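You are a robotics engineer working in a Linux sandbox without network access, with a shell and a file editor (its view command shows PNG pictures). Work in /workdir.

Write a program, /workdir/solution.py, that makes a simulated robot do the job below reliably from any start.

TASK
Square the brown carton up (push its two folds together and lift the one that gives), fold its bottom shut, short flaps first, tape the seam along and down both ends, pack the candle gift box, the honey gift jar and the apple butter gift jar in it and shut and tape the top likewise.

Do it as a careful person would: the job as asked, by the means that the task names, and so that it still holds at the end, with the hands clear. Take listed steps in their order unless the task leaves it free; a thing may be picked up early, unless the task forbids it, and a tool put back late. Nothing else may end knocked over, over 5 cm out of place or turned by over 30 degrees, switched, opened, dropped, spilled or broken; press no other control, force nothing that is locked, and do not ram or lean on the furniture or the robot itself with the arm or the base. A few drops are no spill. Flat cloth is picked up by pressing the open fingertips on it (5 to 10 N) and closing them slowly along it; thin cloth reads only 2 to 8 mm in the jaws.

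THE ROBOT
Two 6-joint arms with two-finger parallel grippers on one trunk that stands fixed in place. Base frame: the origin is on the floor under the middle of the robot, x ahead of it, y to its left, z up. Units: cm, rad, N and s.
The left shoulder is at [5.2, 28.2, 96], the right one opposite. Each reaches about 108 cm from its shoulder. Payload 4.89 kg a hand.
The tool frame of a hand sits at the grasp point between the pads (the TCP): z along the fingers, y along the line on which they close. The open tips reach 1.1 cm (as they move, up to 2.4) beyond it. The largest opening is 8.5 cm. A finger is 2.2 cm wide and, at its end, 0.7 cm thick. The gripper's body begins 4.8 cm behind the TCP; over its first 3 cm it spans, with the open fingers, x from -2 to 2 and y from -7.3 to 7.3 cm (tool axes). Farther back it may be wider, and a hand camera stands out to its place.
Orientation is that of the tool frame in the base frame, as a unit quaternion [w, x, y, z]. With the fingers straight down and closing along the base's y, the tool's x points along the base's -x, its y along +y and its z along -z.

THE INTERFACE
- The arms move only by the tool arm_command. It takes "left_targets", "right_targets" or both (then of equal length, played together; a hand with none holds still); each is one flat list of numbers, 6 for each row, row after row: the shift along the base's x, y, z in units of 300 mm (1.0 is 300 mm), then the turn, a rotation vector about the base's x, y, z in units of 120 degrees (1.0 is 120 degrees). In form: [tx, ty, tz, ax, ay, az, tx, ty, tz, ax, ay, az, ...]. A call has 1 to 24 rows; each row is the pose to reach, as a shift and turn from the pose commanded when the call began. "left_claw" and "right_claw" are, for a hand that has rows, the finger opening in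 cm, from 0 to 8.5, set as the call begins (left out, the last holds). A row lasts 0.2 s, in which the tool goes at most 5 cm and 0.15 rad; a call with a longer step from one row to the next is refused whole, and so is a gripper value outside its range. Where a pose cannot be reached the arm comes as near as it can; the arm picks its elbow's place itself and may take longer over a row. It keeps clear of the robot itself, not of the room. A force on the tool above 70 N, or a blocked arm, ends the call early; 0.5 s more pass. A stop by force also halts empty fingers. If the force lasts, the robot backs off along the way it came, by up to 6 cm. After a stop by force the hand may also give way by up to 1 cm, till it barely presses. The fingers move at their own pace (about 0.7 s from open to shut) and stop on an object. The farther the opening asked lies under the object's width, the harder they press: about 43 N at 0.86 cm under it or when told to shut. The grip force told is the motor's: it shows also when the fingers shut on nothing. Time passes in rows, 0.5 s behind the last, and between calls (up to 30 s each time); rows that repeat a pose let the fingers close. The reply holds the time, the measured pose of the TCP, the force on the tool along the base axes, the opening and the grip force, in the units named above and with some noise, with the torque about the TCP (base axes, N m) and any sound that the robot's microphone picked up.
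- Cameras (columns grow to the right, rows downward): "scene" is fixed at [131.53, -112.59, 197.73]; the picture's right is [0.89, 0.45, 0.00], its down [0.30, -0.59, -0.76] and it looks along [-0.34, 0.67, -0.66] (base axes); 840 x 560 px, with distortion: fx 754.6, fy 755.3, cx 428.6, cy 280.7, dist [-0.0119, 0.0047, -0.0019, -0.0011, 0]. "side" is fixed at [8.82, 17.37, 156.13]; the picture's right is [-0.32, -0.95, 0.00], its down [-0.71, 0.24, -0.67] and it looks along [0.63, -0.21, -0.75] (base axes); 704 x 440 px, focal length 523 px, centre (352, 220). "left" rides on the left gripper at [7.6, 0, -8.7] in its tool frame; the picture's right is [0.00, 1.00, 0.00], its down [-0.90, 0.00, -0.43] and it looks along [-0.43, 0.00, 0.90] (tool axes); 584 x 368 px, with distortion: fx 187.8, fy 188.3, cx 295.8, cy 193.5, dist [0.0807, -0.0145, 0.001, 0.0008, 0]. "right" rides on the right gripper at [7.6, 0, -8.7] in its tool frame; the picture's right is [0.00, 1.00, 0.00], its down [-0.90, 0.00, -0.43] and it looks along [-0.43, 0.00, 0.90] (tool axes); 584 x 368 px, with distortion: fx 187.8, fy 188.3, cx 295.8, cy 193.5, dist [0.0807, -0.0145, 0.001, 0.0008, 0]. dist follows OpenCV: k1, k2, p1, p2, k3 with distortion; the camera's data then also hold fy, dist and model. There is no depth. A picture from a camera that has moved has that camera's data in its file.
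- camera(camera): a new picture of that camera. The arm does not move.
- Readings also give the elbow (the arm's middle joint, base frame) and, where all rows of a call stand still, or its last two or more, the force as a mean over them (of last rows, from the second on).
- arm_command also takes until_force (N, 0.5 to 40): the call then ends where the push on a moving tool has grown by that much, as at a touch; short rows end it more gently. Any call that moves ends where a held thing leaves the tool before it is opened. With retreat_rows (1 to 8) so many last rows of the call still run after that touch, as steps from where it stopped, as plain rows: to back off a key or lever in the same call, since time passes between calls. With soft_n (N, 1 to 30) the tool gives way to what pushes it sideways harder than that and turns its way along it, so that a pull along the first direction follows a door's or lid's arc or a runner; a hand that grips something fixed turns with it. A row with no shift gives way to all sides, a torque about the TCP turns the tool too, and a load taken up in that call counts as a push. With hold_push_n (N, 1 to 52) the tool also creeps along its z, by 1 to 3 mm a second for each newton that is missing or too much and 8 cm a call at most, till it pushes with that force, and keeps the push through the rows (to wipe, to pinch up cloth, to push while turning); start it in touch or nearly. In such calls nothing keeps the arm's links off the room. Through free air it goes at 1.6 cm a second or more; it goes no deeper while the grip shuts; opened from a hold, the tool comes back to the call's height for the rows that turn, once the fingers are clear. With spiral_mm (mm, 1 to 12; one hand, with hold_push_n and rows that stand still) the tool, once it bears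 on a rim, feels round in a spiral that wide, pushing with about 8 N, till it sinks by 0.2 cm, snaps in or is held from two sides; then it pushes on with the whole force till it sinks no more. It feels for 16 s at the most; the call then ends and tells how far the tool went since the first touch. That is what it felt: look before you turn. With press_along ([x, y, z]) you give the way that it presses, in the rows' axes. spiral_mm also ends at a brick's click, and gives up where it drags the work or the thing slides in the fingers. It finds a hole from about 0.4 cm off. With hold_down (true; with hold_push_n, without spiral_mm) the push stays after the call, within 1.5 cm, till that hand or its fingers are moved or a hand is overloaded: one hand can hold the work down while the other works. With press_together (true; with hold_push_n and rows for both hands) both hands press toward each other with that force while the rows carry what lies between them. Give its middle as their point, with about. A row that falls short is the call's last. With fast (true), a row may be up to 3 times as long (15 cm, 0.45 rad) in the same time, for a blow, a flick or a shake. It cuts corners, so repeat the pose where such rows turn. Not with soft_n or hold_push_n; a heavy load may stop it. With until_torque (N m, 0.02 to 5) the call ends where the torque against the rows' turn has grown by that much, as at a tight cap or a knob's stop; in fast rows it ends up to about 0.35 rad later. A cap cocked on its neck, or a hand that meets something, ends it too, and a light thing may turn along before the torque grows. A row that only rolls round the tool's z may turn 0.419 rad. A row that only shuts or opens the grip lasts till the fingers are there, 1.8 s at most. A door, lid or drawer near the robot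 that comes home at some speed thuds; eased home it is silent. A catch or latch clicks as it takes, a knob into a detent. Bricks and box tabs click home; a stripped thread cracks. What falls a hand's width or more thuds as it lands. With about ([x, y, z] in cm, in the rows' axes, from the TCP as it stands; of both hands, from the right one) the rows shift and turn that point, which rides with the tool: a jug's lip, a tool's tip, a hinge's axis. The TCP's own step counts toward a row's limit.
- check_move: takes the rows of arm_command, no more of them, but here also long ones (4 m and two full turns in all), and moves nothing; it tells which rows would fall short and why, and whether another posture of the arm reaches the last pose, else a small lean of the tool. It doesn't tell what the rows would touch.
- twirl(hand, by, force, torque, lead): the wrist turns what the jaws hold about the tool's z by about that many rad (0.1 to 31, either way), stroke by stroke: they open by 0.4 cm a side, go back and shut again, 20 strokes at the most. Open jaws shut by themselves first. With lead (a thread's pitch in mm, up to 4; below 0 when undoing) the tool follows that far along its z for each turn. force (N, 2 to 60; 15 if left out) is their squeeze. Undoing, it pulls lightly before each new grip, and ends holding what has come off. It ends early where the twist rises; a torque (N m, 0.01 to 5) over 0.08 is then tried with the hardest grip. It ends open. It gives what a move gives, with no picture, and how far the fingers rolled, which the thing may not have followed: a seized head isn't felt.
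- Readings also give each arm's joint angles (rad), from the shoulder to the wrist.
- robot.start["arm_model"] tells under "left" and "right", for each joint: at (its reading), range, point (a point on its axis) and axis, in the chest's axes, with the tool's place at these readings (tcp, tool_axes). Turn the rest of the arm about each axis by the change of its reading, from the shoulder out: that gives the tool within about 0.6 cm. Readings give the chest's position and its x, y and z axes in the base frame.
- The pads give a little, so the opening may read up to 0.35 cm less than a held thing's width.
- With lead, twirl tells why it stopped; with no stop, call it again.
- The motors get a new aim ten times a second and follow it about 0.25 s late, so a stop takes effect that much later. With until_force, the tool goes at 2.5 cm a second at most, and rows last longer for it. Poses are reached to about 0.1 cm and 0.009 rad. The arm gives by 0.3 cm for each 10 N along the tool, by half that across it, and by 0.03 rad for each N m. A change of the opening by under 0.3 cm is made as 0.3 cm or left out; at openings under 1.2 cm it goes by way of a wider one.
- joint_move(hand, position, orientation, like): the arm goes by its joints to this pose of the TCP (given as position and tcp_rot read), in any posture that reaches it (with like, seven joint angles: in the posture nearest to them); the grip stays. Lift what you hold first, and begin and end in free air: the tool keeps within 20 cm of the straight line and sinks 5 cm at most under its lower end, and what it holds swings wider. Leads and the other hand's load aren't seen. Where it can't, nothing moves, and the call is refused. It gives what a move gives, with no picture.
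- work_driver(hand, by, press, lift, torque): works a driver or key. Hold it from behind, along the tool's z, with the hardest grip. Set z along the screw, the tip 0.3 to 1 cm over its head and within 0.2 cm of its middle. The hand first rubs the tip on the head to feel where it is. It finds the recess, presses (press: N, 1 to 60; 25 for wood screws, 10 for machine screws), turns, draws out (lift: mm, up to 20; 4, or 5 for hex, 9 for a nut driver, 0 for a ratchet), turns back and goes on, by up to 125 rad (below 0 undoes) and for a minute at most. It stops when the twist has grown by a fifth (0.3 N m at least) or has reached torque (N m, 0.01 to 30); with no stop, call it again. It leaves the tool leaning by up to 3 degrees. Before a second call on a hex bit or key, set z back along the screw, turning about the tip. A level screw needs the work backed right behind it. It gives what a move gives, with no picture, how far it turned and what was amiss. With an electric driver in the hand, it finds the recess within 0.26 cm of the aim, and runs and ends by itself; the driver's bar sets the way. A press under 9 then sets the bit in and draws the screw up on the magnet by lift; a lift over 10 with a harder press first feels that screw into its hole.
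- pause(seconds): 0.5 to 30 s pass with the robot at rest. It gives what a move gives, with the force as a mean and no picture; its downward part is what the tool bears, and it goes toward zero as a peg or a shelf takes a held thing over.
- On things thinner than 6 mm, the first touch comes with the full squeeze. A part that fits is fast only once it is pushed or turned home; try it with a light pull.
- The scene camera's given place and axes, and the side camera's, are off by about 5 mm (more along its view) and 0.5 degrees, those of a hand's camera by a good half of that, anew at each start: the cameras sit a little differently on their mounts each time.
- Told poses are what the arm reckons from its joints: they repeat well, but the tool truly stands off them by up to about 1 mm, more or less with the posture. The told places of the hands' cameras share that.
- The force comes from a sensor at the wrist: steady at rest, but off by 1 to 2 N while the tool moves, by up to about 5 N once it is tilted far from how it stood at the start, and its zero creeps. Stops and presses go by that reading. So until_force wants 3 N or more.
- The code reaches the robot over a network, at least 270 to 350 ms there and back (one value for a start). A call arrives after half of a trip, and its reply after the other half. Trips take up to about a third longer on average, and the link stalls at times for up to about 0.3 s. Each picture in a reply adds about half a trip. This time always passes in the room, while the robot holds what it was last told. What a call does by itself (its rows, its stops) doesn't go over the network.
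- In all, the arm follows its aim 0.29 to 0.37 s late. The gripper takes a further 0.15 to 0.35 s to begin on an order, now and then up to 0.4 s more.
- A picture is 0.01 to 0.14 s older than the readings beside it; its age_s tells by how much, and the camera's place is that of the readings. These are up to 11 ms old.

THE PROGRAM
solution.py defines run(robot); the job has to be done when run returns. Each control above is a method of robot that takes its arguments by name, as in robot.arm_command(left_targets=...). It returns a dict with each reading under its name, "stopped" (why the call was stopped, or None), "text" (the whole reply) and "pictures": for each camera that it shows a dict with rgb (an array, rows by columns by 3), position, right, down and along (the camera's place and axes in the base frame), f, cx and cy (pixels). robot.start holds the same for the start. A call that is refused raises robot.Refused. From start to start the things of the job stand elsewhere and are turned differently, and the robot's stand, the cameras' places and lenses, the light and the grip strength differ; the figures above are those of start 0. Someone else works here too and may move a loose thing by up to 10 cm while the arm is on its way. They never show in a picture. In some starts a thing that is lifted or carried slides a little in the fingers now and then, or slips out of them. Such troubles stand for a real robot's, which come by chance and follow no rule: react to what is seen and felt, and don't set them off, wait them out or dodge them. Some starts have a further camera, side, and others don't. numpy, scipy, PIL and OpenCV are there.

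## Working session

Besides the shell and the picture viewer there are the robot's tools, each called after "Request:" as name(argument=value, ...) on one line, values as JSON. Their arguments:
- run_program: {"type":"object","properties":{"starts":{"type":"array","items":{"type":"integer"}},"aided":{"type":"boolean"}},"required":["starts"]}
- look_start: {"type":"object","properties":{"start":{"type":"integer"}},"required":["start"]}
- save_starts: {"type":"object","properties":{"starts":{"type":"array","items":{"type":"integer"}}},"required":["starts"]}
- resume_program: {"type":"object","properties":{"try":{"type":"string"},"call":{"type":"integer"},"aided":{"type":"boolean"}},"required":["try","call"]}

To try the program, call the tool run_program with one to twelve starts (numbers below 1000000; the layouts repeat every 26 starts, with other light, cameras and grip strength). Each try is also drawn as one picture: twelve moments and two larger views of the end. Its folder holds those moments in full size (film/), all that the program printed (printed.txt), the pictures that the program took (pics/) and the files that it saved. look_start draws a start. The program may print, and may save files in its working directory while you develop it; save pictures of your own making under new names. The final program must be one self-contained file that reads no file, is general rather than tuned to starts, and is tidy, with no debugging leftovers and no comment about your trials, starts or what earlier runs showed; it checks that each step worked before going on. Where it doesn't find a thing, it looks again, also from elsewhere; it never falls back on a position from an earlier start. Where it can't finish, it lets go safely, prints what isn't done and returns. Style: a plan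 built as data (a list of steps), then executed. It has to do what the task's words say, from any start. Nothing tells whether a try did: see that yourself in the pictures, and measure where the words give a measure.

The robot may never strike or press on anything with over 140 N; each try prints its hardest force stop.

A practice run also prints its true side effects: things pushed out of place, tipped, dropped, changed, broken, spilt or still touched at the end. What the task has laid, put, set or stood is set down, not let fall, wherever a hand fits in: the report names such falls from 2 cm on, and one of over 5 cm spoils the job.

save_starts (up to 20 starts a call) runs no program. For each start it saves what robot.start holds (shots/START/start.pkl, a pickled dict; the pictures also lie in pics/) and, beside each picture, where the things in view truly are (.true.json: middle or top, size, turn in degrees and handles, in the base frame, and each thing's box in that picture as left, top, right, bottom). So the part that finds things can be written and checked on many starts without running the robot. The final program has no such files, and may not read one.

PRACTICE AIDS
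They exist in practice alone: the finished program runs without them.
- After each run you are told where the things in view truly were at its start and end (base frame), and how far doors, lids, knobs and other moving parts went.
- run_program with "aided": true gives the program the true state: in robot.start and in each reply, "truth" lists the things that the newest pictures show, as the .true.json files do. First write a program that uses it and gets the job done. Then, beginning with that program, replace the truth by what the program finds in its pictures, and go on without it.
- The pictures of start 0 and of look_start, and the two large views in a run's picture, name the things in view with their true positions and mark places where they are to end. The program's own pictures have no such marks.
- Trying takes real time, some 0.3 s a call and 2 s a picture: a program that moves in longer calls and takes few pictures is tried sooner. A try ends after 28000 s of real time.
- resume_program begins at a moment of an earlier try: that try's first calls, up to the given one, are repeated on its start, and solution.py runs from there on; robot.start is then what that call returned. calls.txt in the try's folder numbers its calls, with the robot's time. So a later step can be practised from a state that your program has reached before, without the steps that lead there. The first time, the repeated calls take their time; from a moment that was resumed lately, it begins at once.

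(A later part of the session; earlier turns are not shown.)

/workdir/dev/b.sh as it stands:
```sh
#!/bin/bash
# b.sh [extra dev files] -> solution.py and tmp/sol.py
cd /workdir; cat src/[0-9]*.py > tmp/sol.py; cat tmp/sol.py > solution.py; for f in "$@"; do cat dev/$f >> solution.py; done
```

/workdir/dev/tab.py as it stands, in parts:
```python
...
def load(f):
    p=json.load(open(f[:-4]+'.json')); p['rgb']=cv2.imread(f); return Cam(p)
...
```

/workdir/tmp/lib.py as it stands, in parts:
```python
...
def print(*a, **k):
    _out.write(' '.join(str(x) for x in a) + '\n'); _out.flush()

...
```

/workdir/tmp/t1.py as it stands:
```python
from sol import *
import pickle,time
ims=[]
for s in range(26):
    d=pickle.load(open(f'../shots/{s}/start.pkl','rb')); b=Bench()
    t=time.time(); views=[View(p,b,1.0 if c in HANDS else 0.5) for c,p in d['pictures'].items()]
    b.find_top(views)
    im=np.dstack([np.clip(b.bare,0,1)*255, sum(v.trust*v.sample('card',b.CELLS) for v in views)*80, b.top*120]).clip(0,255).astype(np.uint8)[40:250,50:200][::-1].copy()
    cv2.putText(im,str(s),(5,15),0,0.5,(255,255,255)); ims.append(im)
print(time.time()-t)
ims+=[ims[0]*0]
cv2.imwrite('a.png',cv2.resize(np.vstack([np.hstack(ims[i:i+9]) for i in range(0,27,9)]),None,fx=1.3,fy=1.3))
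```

```bash
cd /workdir/dev; for f in e22 e23 e24 e6 e7 tab; do echo "### $f"; cat $f.py; done; cat ../tmp/x1.py
```

```text
### e22
def run(robot):
    g = Rig(robot); O, u, v = setframe(g, 69.55, -2.1, -46)
    c = O + UP * 11.3
    def op(out, th, r=5.8, gap=0.0):
        t = rad(th); d = UP * math.cos(t) + out * math.sin(t); n = -out * math.cos(t) + UP * math.sin(t)
        return touch(c + out * 7.5 + d * r + n * gap, n, frame(-UP, x=out), 3)
    def lp(th, gap=0.0): return op(v, th, 5.8, gap), op(-v, th, 5.8, gap)
    up = lambda P, d: [(p + UP * d, R) for p, R in P]
    sh = lambda P: [(P[0][0] - u * 4, P[0][1]), (P[1][0] + u * 4, P[1][1])]
    a = up(sh(lp(0, 1.0)), 6)
    g.swing({'left': a[0]}, claws={'left': 3}); g.swing({'right': a[1]}, claws={'right': 3}); g.show()
    two(g, [sh(lp(0, 1.0))], step=1.5)
    two(g, [sh(lp(th)) for th in range(0, 81, 5)], step=0.8); g.show(); g.note(robot.pause(seconds=2))
    two(g, [sh(lp(th)) for th in range(75, 19, -5)] + [up(sh(lp(20)), 8)], step=1.5); g.show(); g.look('side'); tr(g)
    g.go('right', (V(80, -35, 108), None))
    h = 'left'
    for name, P, x, off, z, w, U, Vv, fl, tilt in (('candle', V(52.3, 15, 74), -yaw_dir(80), 2, 3.2, 4.8, 5.2, 2, 1.3, 14), ('honey', V(37.5, 8.6, 74), -v, 0, 5.3, 5.4, -0.6, 3.1, 0.4, 0), ('apple', V(46.7, 2, 74), v, 0, 5.3, 5.4, -0.6, -3.1, 0.4, 0)):
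        R = frame(-UP, x=x); p = P - x * off + UP * z
        g.swing({h: (p + UP * 22, R)}, claws={h: 8.5})
        g.go(h, (p, R), step=2.5); g.claw(h, w - 0.4, 3); g.show(name, (h,)); print(g.r[h + '_grip_force']); f0 = g.force(h)
        g.go(h, (p + UP * 23, R), step=2.5); g.show('up', (h,))
        R = rotv(-v * rad(tilt)) @ frame(-UP, x=-v * np.sign(Vv)); q = O + u * U + v * Vv + UP * (z + fl)
        chk(name, (q, R))
        g.swing({h: (q + UP * 22, R)})
        g.go(h, (q - UP * 1.0, R), step=0.5, until_force=4); g.show('down', (h,)); g.look('side')
        if g.pose(h)[0][2] > q[2] + 1.5: return
        g.claw(h, w + 0.9, 2); g.go(h, (q + UP * 22, R), step=2); g.look(h); tr(g)
        print([(t['name'][:6], np.round(g.axes.T @ (t['centre'] - O), 1), t.get('tilt')) for t in g.truth.values() if 'gift' in t['name']])
    c = O + UP * 11.1
    def sp(th, gap=0.0): r = 5.5 - th / 145; return flap_pose(c, -u, 11, th, r, 22, 3, gap), flap_pose(c, u, 11, th, r, 22, 3, gap)
    a = up(sp(0, 3), 8); g.swing({'left': a[0], 'right': a[1]}, claws={'left': 3, 'right': 3})
    two(g, [sp(0, 3), sp(0, 1)])
    for a, b in ((0, 90), (95, 120), (125, 145)):
        two(g, [sp(th) for th in range(a, b + 1, 5)], step=0.8); g.show(b); tr(g)
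    g.look('side'); g.note(robot.pause(seconds=15)); g.show()
    two(g, [sp(th) for th in range(140, 59, -10)] + [up(sp(60), 10)], step=1.2); g.look('side'); tr(g)
    c = O + UP * 11.6
    def lp(th, gap=0.0):
        r = 5.5 - max(th, 0) / 100
        if th >= -25: return flap_pose(c, v, 7.5, th, r, 25, 6, gap), flap_pose(c, -v, 7.5, th, r, 25, 6, gap)
        out = []
        for o in (v, -v):
            R = frame(-UP * math.cos(rad(25)) - o * math.sin(rad(25)), x=o)
            tip = c + o * 7.5 + (UP * math.cos(rad(th)) - o * math.sin(rad(th))) * 7.5
            out.append((tip + R[:, 0] * (1.45 + gap) + R[:, 2] * (2.0 - tip_reach(6)), R))
        return out
    a = up(lp(-55, 1.5), 8); chk('long', *lp(-55, 1.5)); g.swing({'left': a[0], 'right': a[1]}, claws={'left': 6, 'right': 6})
    two(g, [lp(-55, 1.5)]); g.show()
    for a, b in ((-55, -30), (-25, 0), (5, 15), (20, 30), (35, 60), (65, 90), (95, 100)):
        two(g, [lp(th) for th in range(a, b + 1, 5)], step=0.6); g.show(b); tr(g)
    g.look('side'); g.note(robot.pause(seconds=20)); g.show()
    two(g, [lp(th) for th in range(95, 19, -5)] + [up(lp(20, 3), 6)], step=1.0); g.show(); g.look('side'); tr(g)
### e23
def run(robot):
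    g = Rig(robot); O, u, v = cframe(g); g.origin = V(0, 0, 74); g.axes = np.eye(3)
    c = O + u * 7.5
    for c1, turn in ((V(82, -7, 74), -54), (V(79, -11, 74), -53)):
        def P(k, z, rr=9.5):
            d = yaw_dir(-80 - turn / 2 + turn * k); m = c + (c1 - c) * k + UP * z
            return [(m + s * d * rr + UP * 2.4, frame(-UP - s * yaw_dir(-80) * 0.2, x=V(-1, 0, 0))) for s in (-1, 1)]
        chk(0, *P(0, 1)); chk(1, *P(1, 1))
        two(g, [P(0, 10), P(0, 2.5)], claws={'left': 0, 'right': 0})
        z = []
        for h in HANDS:
            g.shift(h, (0, 0, -3), step=0.3, until_force=4); z.append(g.pose(h)[0][2] - 76.4)
        g.show()
        Q = lambda k, d: [P(k, z[0] + d)[0], P(k, z[1] + d)[1]]
        two(g, [Q(0, -0.3)]); g.show(); tr(g)
        two(g, [Q(k, -0.3) for k in np.linspace(0, 0.5, 5)], step=1.0); g.show(); tr(g)
        two(g, [Q(k, -0.3) for k in np.linspace(0.5, 1, 5)], step=1.0); g.show(); tr(g)
        two(g, [Q(1, 1), Q(1, 10)]); g.look('scene'); tr(g)
        t = g.truth['brown carton']; c = V(*t['centre'][:2], 74) + yaw_dir(t['yaw']) * 7.5; print(c, c1)
### e24
def run(robot):
    g = Rig(robot); g.origin = V(0, 0, 74)
    P = g.aim('right', (92, -36, 108), (114, -36, 76), (0, 1, 0)); chk('look', None, P)
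    g.swing({'right': P}, claws={'right': 8.5}); g.look('right')
    for k in range(2):
        o, G = gun_truth(g); print(o, g.truth['red tape gun'])
        tip = o + G @ V(-5, 0, 1.7)
        best = None
        for az in range(-30, 31, 3):
            for tilt in range(20, 76, 3):
              for sx in (1, -1):
                z = yaw_dir(az) * math.sin(rad(tilt)) - UP * math.cos(rad(tilt)); R = frame(z, x=UP * sx)
                q, m = ik('right', tip - z * 2.4 - UP * 0.5, R)
                m = min(m, 3) - tilt / 100 - abs(az) / 300
                if q is not None and sx == 1 and (best is None or m > best[0]): best = (m, az, tilt, R)
        print(best[:3]); R = best[3]; p = tip - R[:, 2] * 2.4; chk('press', None, (p, R))
        g.swing({'right': (p - R[:, 2] * 6 + UP * 3, R)}, claws={'right': 0}); g.go('right', (p + UP * 2, R), step=1.5); g.show('', ('right',)); g.look('right')
        g.shift('right', (0, 0, -4.5), step=0.3, until_force=6); g.show('', ('right',)); g.shift('right', (0, 0, -0.4)); g.show('', ('right',)); g.look('right')
        for j in range(4):
            g.shift('right', yaw_dir(160) * 3, step=0.6); g.show(j, ('right',))
        g.look('right'); g.shift('right', (0, 0, 6), step=1)
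        g.swing({'right': g.aim('right', (88, -36, 108), (108, -36, 76), (0, 1, 0))}, claws={'right': 8.5}); g.look('right')
    print(g.truth['red tape gun'])
### e6
def run(robot):
    g = Rig(robot); O, u, v = setframe(g, 69.5, -8.1, -39)
    c0 = O + UP * 7.85; c1 = V(68, -2, 74 + 13.05); u1 = yaw_dir(-45)
    r0 = 55
    chk('a', *tip_poses(c0, u, r0, 0)); chk('b', *tip_poses(c1, u1, r0 - 90, 0))
    g.shift('right', u * 3)
    two(g, [tip_poses(c0 + UP * 5, u, 20, 5), tip_poses(c0, u, r0, 2)], claws={'left': 6, 'right': 6}); g.show()
    two(g, [tip_poses(c0, u, r0, 0.3)], step=0.5); g.show(); tr(g)
    two(g, [tip_poses(c0, u, r0, -0.3)], step=0.2); g.show(); tr(g); g.look('scene')
    P = []
    for k in np.linspace(0, 1, 13):
        a = rad(90 * k); c = c0 + (c1 - c0) * k; c[2] = 74 + 7.85 * math.cos(a) + 13.05 * math.sin(a) + 1.5
        P.append(tip_poses(c, yaw_dir(-39 - 6 * k), r0 - 90 * k, -0.3))
    two(g, P, step=1.5); g.show(); tr(g); g.look('scene')
    two(g, [tip_poses(c1, u1, r0 - 90, -0.3)], step=0.4); g.show(); tr(g)
    two(g, [tip_poses(c1, u1, r0 - 90, 0.5), tip_poses(c1, u1, r0 - 90, 3)], step=0.6); g.show(); tr(g); g.look('scene')
    print([t for t in g.r['truth'] if 'wall' in t['name'] or t['name'] == 'brown carton' or 'inside' in t['name']])
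### e7
def run(robot):
    g = Rig(robot); O, u, v = setframe(g, 69.7, -1.7, -44)
    c = O + UP * 18.6
    def lp(th, r=4.5, gap=0.0): return flap_pose(c, v, 7.5, th, r, 25, 6, gap), flap_pose(c, -v, 7.5, th, r, 25, 6, gap)
    for th in (0, 90): chk(th, *lp(th))
    up = lambda P, d: [(p + UP * d, R) for p, R in P]
    two(g, [up([g.cmd['left'], g.cmd['right']], 8)])
    a = up(lp(0, 5.5, 3), 5)
    g.swing({'left': a[0], 'right': a[1]}, claws={'left': 6, 'right': 6}); g.show()
    two(g, [lp(0, 5.5, 3), lp(0, 5.5, 1.0)]); g.show()
    for a, b in ((0, 15), (15, 30), (30, 60), (60, 80), (80, 90), (90, 95), (95, 100), (100, 105), (105, 110)):
        two(g, [lp(th, 5.5 - th / 100) for th in range(a, b + 1, 5)], step=0.6); g.show(b); tr(g)
        if max(abs(g.force(h)[2]) for h in HANDS) > 16: break
    g.look('scene'); g.note(robot.pause(seconds=15)); g.show()
    two(g, [lp(th, 4.6) for th in range(b, 19, -5)], step=0.7); g.show(); tr(g)
    g.look('scene')
### tab
from geo import *
import json,sys,glob
UP=V(0,0,1)
def load(f):
    p=json.load(open(f[:-4]+'.json')); p['rgb']=cv2.imread(f); return Cam(p)
def patch(cam,o,ex,ey,nx,ny,res):
    X,Y=np.meshgrid(np.arange(-nx,nx,res),np.arange(ny[1],ny[0],-res))
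    uv=cam.project(o+X.reshape(-1,1)*ex+Y.reshape(-1,1)*ey).astype(np.float32)
    return cv2.remap(cam.rgb,uv[:,0].reshape(X.shape),uv[:,1].reshape(X.shape),cv2.INTER_CUBIC)
if __name__=='__main__':
  O=V(69.55,-2.1,74); a=math.radians(-46); u=V(math.cos(a),math.sin(a),0); v=np.cross(UP,u)
  ims=[]
  for f,s in (('../runs/041_start18/pics/230_left.png',-1),('../runs/041_start18/pics/231_right.png',1),('../runs/041_start18/pics/229_scene.png',1)):
    im=patch(load(f),O+s*11.35*u,v,UP,10,(-2,14),0.04)
    for z in range(0,12,1): cv2.line(im,(0,int((14-z)/0.04)),(25 if z%5 else 60,int((14-z)/0.04)),(0,255,255))
    ims.append(im)
  cv2.imwrite('../tmp/a.png',np.hstack(ims))
from lib import *
def marg(L,R):
    B={};m={}
    for h,x in (('left',L),('right',R)):
        if x is None: continue
        r=arm_balls(h,*x)
        if r is None: return {'reach':-99}
        B[h],q,re=r
        m['reach']=min(m.get('reach',99),re)
        m['joint']=min(m.get('joint',99),20*np.minimum(q-LIMITS[:,0],LIMITS[:,1]-q)[[0,1,3,4,5]].min(),20*(LIMITS[2,1]-q[2]),20*(abs(math.sin(q[4]))-0.15))
        m['low']=min(m.get('low',99),(B[h][:-4,2]-B[h][:-4,3]).min()-74)
    if len(B)==2:
        a,b=B['left'],B['right']; m['gap']=(np.linalg.norm(a[:,None,:3]-b[None,:,:3],axis=2)-a[:,None,3]-b[None,:,3]).min()-4
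    return m
def phases(O,u):
    v=np.cross(UP,u); t=-u; P={}
    P['sq']=[((O-u*13+UP*2,frame(-UP,x=-u)),(O+u*29+UP*2,frame(-UP,x=u))),((O-u*13+UP*2,frame(-UP,x=-u)),fold_pose(O,u,105,0,1.6,45))]
    for name,r0 in (('tip45',45),('tip60',60)):
        P[name]=[tip_poses(O+UP*z,u,r,2) for z,r in ((7.85,r0),(13,r0-90),(6.3,r0-90))]
    for top in (18.85,12.2):
        c=O+UP*(top-0.4); k='B' if top>15 else 'T'
        P['short'+k]=[(flap_pose(c,-u,11,th,5,22,3,g),flap_pose(c,u,11,th,5,22,3,g)) for th,g in ((0,3),(140,0))]
        P['long'+k]=[(flap_pose(c,v,7.5,th,5,25,6,g),flap_pose(c,-v,7.5,th,5,25,6,g)) for th,g in ((0,3),(90,0))]
        R=frame(-UP*math.cos(rad(25))+u*math.sin(rad(25)),x=-u); H=touch(c-u*3,UP,R,3.8)
        R=frame(-UP-v*math.tan(rad(55))+u*math.tan(rad(50)),x=v); Pn=touch(c+v*5.8-u*4,UP,R,0)
        P['far'+k]=[(H,roll_pose(O,t,14,top-6,0,0,0)),(H,roll_pose(O,t,3,top,90,0,0))]
        P['near'+k]=[(Pn,roll_pose(O,t,-11,top-1,180,0,56)),(Pn,roll_pose(O,t,-13,top-6,180,0,56)),(Pn,roll_pose(O,t,-4,top,90,0,20))]
    return P
if __name__=='__main__':
  for x,y,yaw in ((70,-2,-44),(66,-6,-45),(72,-10,-45),(66,-6,-55),(66,-6,-35),(62,0,-45),(72,-12,-35),(72,-12,-60),(50,-25,-45),(48,-20,-60),(50,-22,-30)):
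    out=[]
    for k,ps in phases(V(x,y,74),yaw_dir(yaw)).items():
        ms=[(val,key) for L,R in ps for key,val in marg(L,R).items()]
        val,key=min(ms); out.append('%s %.0f%s'%(k,val,key[0]))
    print((x,y,yaw),' '.join(out))
```

View /workdir/start0/pics/000_scene.png

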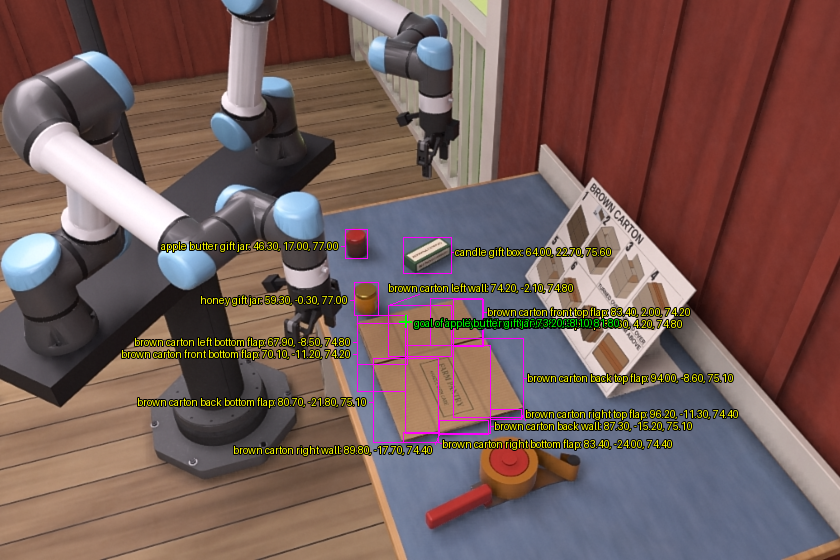

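```bash
cd /workdir/tmp; cat > t2.py <<'E'
import json,glob
for s in range(26):
    T={}
    for f in glob.glob(f'../shots/{s}/pics/*.true.json'):
        d=json.load(open(f))
        for t in (d['things'] if isinstance(d,dict) else d): T[t['name']]=t
    def g(n):
        t=T.get(n); return '-' if t is None else '%.0f,%.0f,%s'%(t['centre'][0],t['centre'][1],t.get('yaw'))
    print(s,'C',g('brown carton'),'| c',g('candle gift box'),'| h',g('honey gift jar'),'| a',g('apple butter gift jar'),'| g',g('red tape gun'),[n for n in T if not any(k in n for k in('carton','gift','gun'))], len(glob.glob(f'../shots/{s}/pics/*side.png')))
print(T['brown carton'],T['candle gift box'],T['honey gift jar'],T['apple butter gift jar'])
E
python3 t2.py; cat ../dev/gunlist.py | head -40; ls ../runs | tail -5; ls ../pics | head
```

```text
0 C 77,-5,-45.0 | c 64,23,66.0 | h 59,-0,151.0 | a 46,17,174.0 | g - [] 1
1 C 83,-16,-55.0 | c 78,7,0.0 | h 53,-12,55.0 | a 56,10,-60.0 | g - [] 1
2 C 80,-14,-35.0 | c 69,11,137.0 | h 56,-13,9.0 | a 65,0,-51.0 | g - [] 1
3 C - | c 68,12,-175.0 | h 62,-10,165.0 | a 47,0,-125.0 | g - [] 1
4 C 38,-50,-88.0 | c 46,-13,-161.0 | h 48,-29,128.0 | a 35,-28,146.0 | g - [] 1
5 C 74,-10,-44.0 | c 67,16,-161.0 | h 70,32,102.0 | a 50,12,-52.0 | g - [] 1
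6 C 79,-7,62.0 | c 60,24,75.0 | h 61,7,134.0 | a 53,15,-134.0 | g - [] 1
7 C 82,-18,-38.0 | c 78,9,51.0 | h 55,9,113.0 | a 66,2,-21.0 | g - [] 1
8 C 77,-12,-45.0 | c 56,15,95.0 | h 52,-13,-116.0 | a 50,2,84.0 | g - [] 1
9 C 71,-8,-29.0 | c 86,10,-159.0 | h 64,13,-163.0 | a 54,17,-157.0 | g - [] 1
10 C - | c 67,5,-43.0 | h 75,9,-157.0 | a 52,3,-158.0 | g - [] 1
11 C 77,-12,-37.0 | c 60,10,-35.0 | h 64,27,2.0 | a 50,-5,83.0 | g - [] 1
12 C 80,-21,-45.0 | c 57,-9,62.0 | h 65,3,42.0 | a 44,-3,-16.0 | g - [] 1
13 C 36,-55,-90.0 | c 60,-21,-92.0 | h 47,-32,12.0 | a 39,-28,140.0 | g - ['leaflet'] 1
14 C 75,-15,32.0 | c 68,14,100.0 | h 38,12,108.0 | a 60,-4,-141.0 | g - [] 1
15 C 77,5,-40.0 | c 62,19,27.0 | h 52,2,-176.0 | a 51,13,-29.0 | g - [] 1
16 C 73,-11,16.0 | c 65,15,74.0 | h 51,-3,-9.0 | a 44,4,86.0 | g - [] 1
17 C 77,-8,-56.0 | c 54,16,-88.0 | h 44,8,-163.0 | a 64,10,-156.0 | g - [] 1
18 C 72,-10,-39.0 | c 52,15,80.0 | h 38,9,74.0 | a 47,2,-151.0 | g - ['leaflet'] 1
19 C 74,-11,-8.0 | c 66,27,-51.0 | h 62,6,119.0 | a 50,13,-155.0 | g - ['leaflet'] 1
20 C 77,-19,-45.0 | c 65,12,151.0 | h 76,5,125.0 | a 64,-1,89.0 | g - [] 1
21 C 75,-8,-32.0 | c 46,1,-67.0 | h 64,24,-42.0 | a 52,9,129.0 | g - [] 1
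22 C 80,-14,-50.0 | c 68,12,-73.0 | h 61,4,127.0 | a 51,5,-138.0 | g - [] 1
23 C 73,-7,-49.0 | c 45,9,90.0 | h 60,10,102.0 | a 39,20,-152.0 | g - ['leaflet'] 1
24 C 79,-6,-57.0 | c 67,26,-64.0 | h 65,6,136.0 | a 52,14,-91.0 | g - [] 1
25 C 82,-14,-56.0 | c 82,16,-37.0 | h 63,-3,-34.0 | a 66,7,-51.0 | g - [] 1
{'name': 'brown carton', 'centre': [82.4, -13.8, 74.2], 'size': [22.0, 11.1, 0.4], 'yaw': -56.0, 'tilt': 0, 'foot_top_z': [74.0, 74.3], 'box': [171, 188, 210, 224]} {'name': 'candle gift box', 'centre': [82.5, 15.8, 75.6], 'size': [12.0, 4.8, 3.2], 'yaw': -37.0, 'tilt': 0, 'foot_top_z': [74.0, 77.2], 'box': [257, 205, 301, 254]} {'name': 'honey gift jar', 'centre': [63.2, -3.2, 77.0], 'size': [5.4, 5.3, 6.0], 'yaw': -34.0, 'tilt': 0, 'foot_top_z': [74.0, 80.0], 'box': [150, 138, 198, 173]} {'name': 'apple butter gift jar', 'centre': [66.0, 6.6, 77.0], 'size': [5.4, 5.3, 6.0], 'yaw': -51.0, 'tilt': 0, 'foot_top_z': [74.0, 80.0], 'box': [210, 152, 246, 186]}
from geo import *
import pickle
out={}
for s in range(26):
    d=pickle.load(open(f'../shots/{s}/start.pkl','rb'))
    best=None
    for cn in ('scene','side','right'):
        c=Cam(d['pictures'][cn]); res=0.25
        o=c.ortho(20,150,-110,-15,78.8,res)
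        hsv=cv2.cvtColor(o,cv2.COLOR_RGB2HSV).astype(int)
        m=(((hsv[...,0]<6)|(hsv[...,0]>172))&(hsv[...,1]>140)&(hsv[...,2]>80)).astype(np.uint8)
        m=cv2.morphologyEx(m,cv2.MORPH_OPEN,np.ones((3,3)))
        n,lab,st,ce=cv2.connectedComponentsWithStats(m)
        disc=[];bar=[]
        for i in range(1,n):
            A=st[i,4]*res*res
            pts=np.argwhere(lab==i)[:,::-1]*res*V(1,-1)+V(20,-15)
            ev,evec=np.linalg.eigh(np.cov(pts.T)); L,W=np.sqrt(ev[1]*12),np.sqrt(ev[0]*12)
            if 33<A<55 and L<7.5 and W>5.5: disc.append(pts.mean(0))
            if 10<L<17 and W<6: bar.append((pts.mean(0),evec[:,1]))
        for dc in disc:
            for bc,ax in bar:
                if 10<np.linalg.norm(dc-bc)<16:
                    ax=ax*np.sign(ax@(dc-bc)); b=V(-ax[1],ax[0])
                    best=best or (cn,dc-12.7*ax-2.9*b,math.degrees(math.atan2(ax[1],ax[0])))
            if s not in out: out[s]=dc
    if best: print(s,best[0],np.round(best[1],1),round(best[2]),'dist',round(np.linalg.norm(best[1]-V(6,-42)),1))
    else: print(s,'disc only',out.get(s))
044_start18
045_start18
046_start18
047_start6
048_start9
```

```bash
cd /workdir; dev/b.sh; cd tmp; python3 t1.py
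```

```text
0.14317917823791504
```

View /workdir/tmp/a.png

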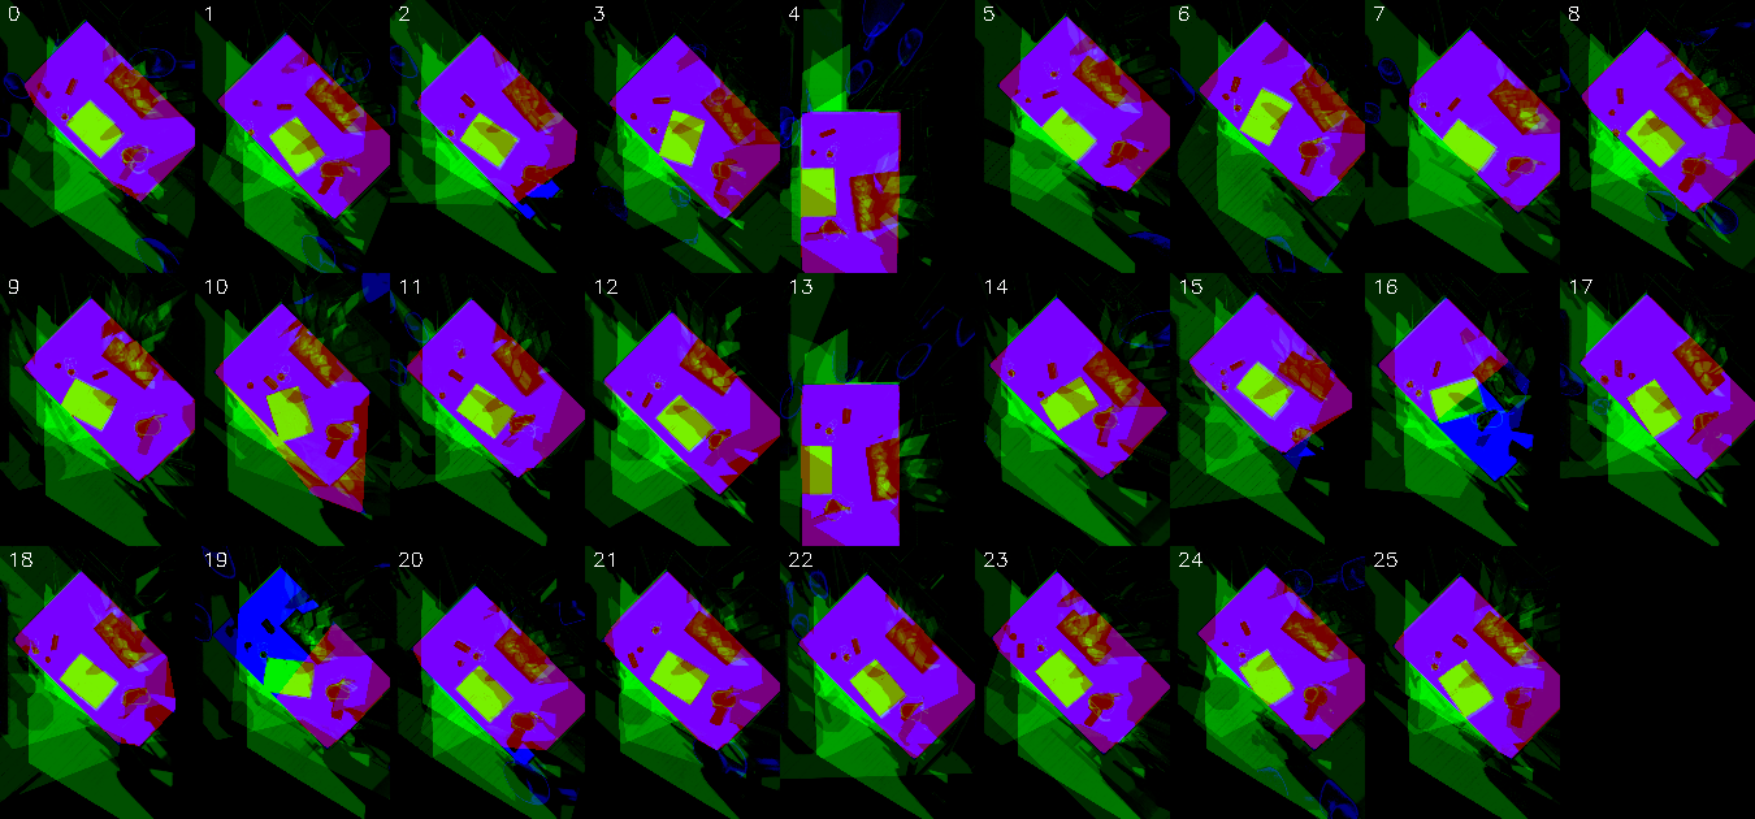

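```bash
cd /workdir/runs; ls 048_start9/pics | head -30 | tr '\n' ' '; echo; head -12 048_start9/calls.txt | cut -c1-200; grep -h '!!' 0[34]*/log.txt | cut -c1-200 | sort | uniq -c | sort -rn | head -14; cd ../tmp; python3 - <<'E'
import cv2,numpy as np
cv2.imwrite('a.png',np.hstack([cv2.imread('../shots/14/pics/000_left.png'),cv2.imread('../shots/14/pics/000_right.png')]))
E
```

```text
000_left.json 000_left.png 000_right.json 000_right.png 000_scene.json 000_scene.png 000_side.json 000_side.png 002_right.json 002_right.png 007_right.json 007_right.png 011_right.json 011_right.png 017_right.json 017_right.png 023_right.json 023_right.png 028_right.json 028_right.png 032_right.json 032_right.png 038_right.json 038_right.png 044_right.json 044_right.png 
1 3.1 s arm_command
2 3.4 s camera
3 9.4 s arm_command
4 10.8 s arm_command
5 12.7 s arm_command
6 13.0 s camera
7 16.2 s arm_command
8 17.4 s arm_command
9 17.7 s camera
10 19.8 s arm_command
11 21.8 s arm_command
12 23.7 s arm_command
     16    !! ['heard: rip']
      8    !! ['heard: snap']
      6    !! ['left hand out of reach, approached as far as the arm can: row 5 (row 5: joint 6 at its end (1 is at the shoulder); short by 2.1 cm and 0.017 rad)']
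      2    !! ['heard: rip, rip']
      1    !! ['right hand out of reach, approached as far as the arm can: row 7 (row 7: joint 3 at its end (1 is at the shoulder); short by 0.9 cm and 0.14 rad)']
      1    !! ['right hand out of reach, approached as far as the arm can: row 11 (row 11: joint 3 at its end (1 is at the shoulder); short by 1.1 cm and 0.0 rad)']
      1    !! ['left hand out of reach, approached as far as the arm can: row 4 (row 4: joint 6 at its end (1 is at the shoulder); short by 1.4 cm and 0.017 rad)']
      1    !! ['heard: thud']
```

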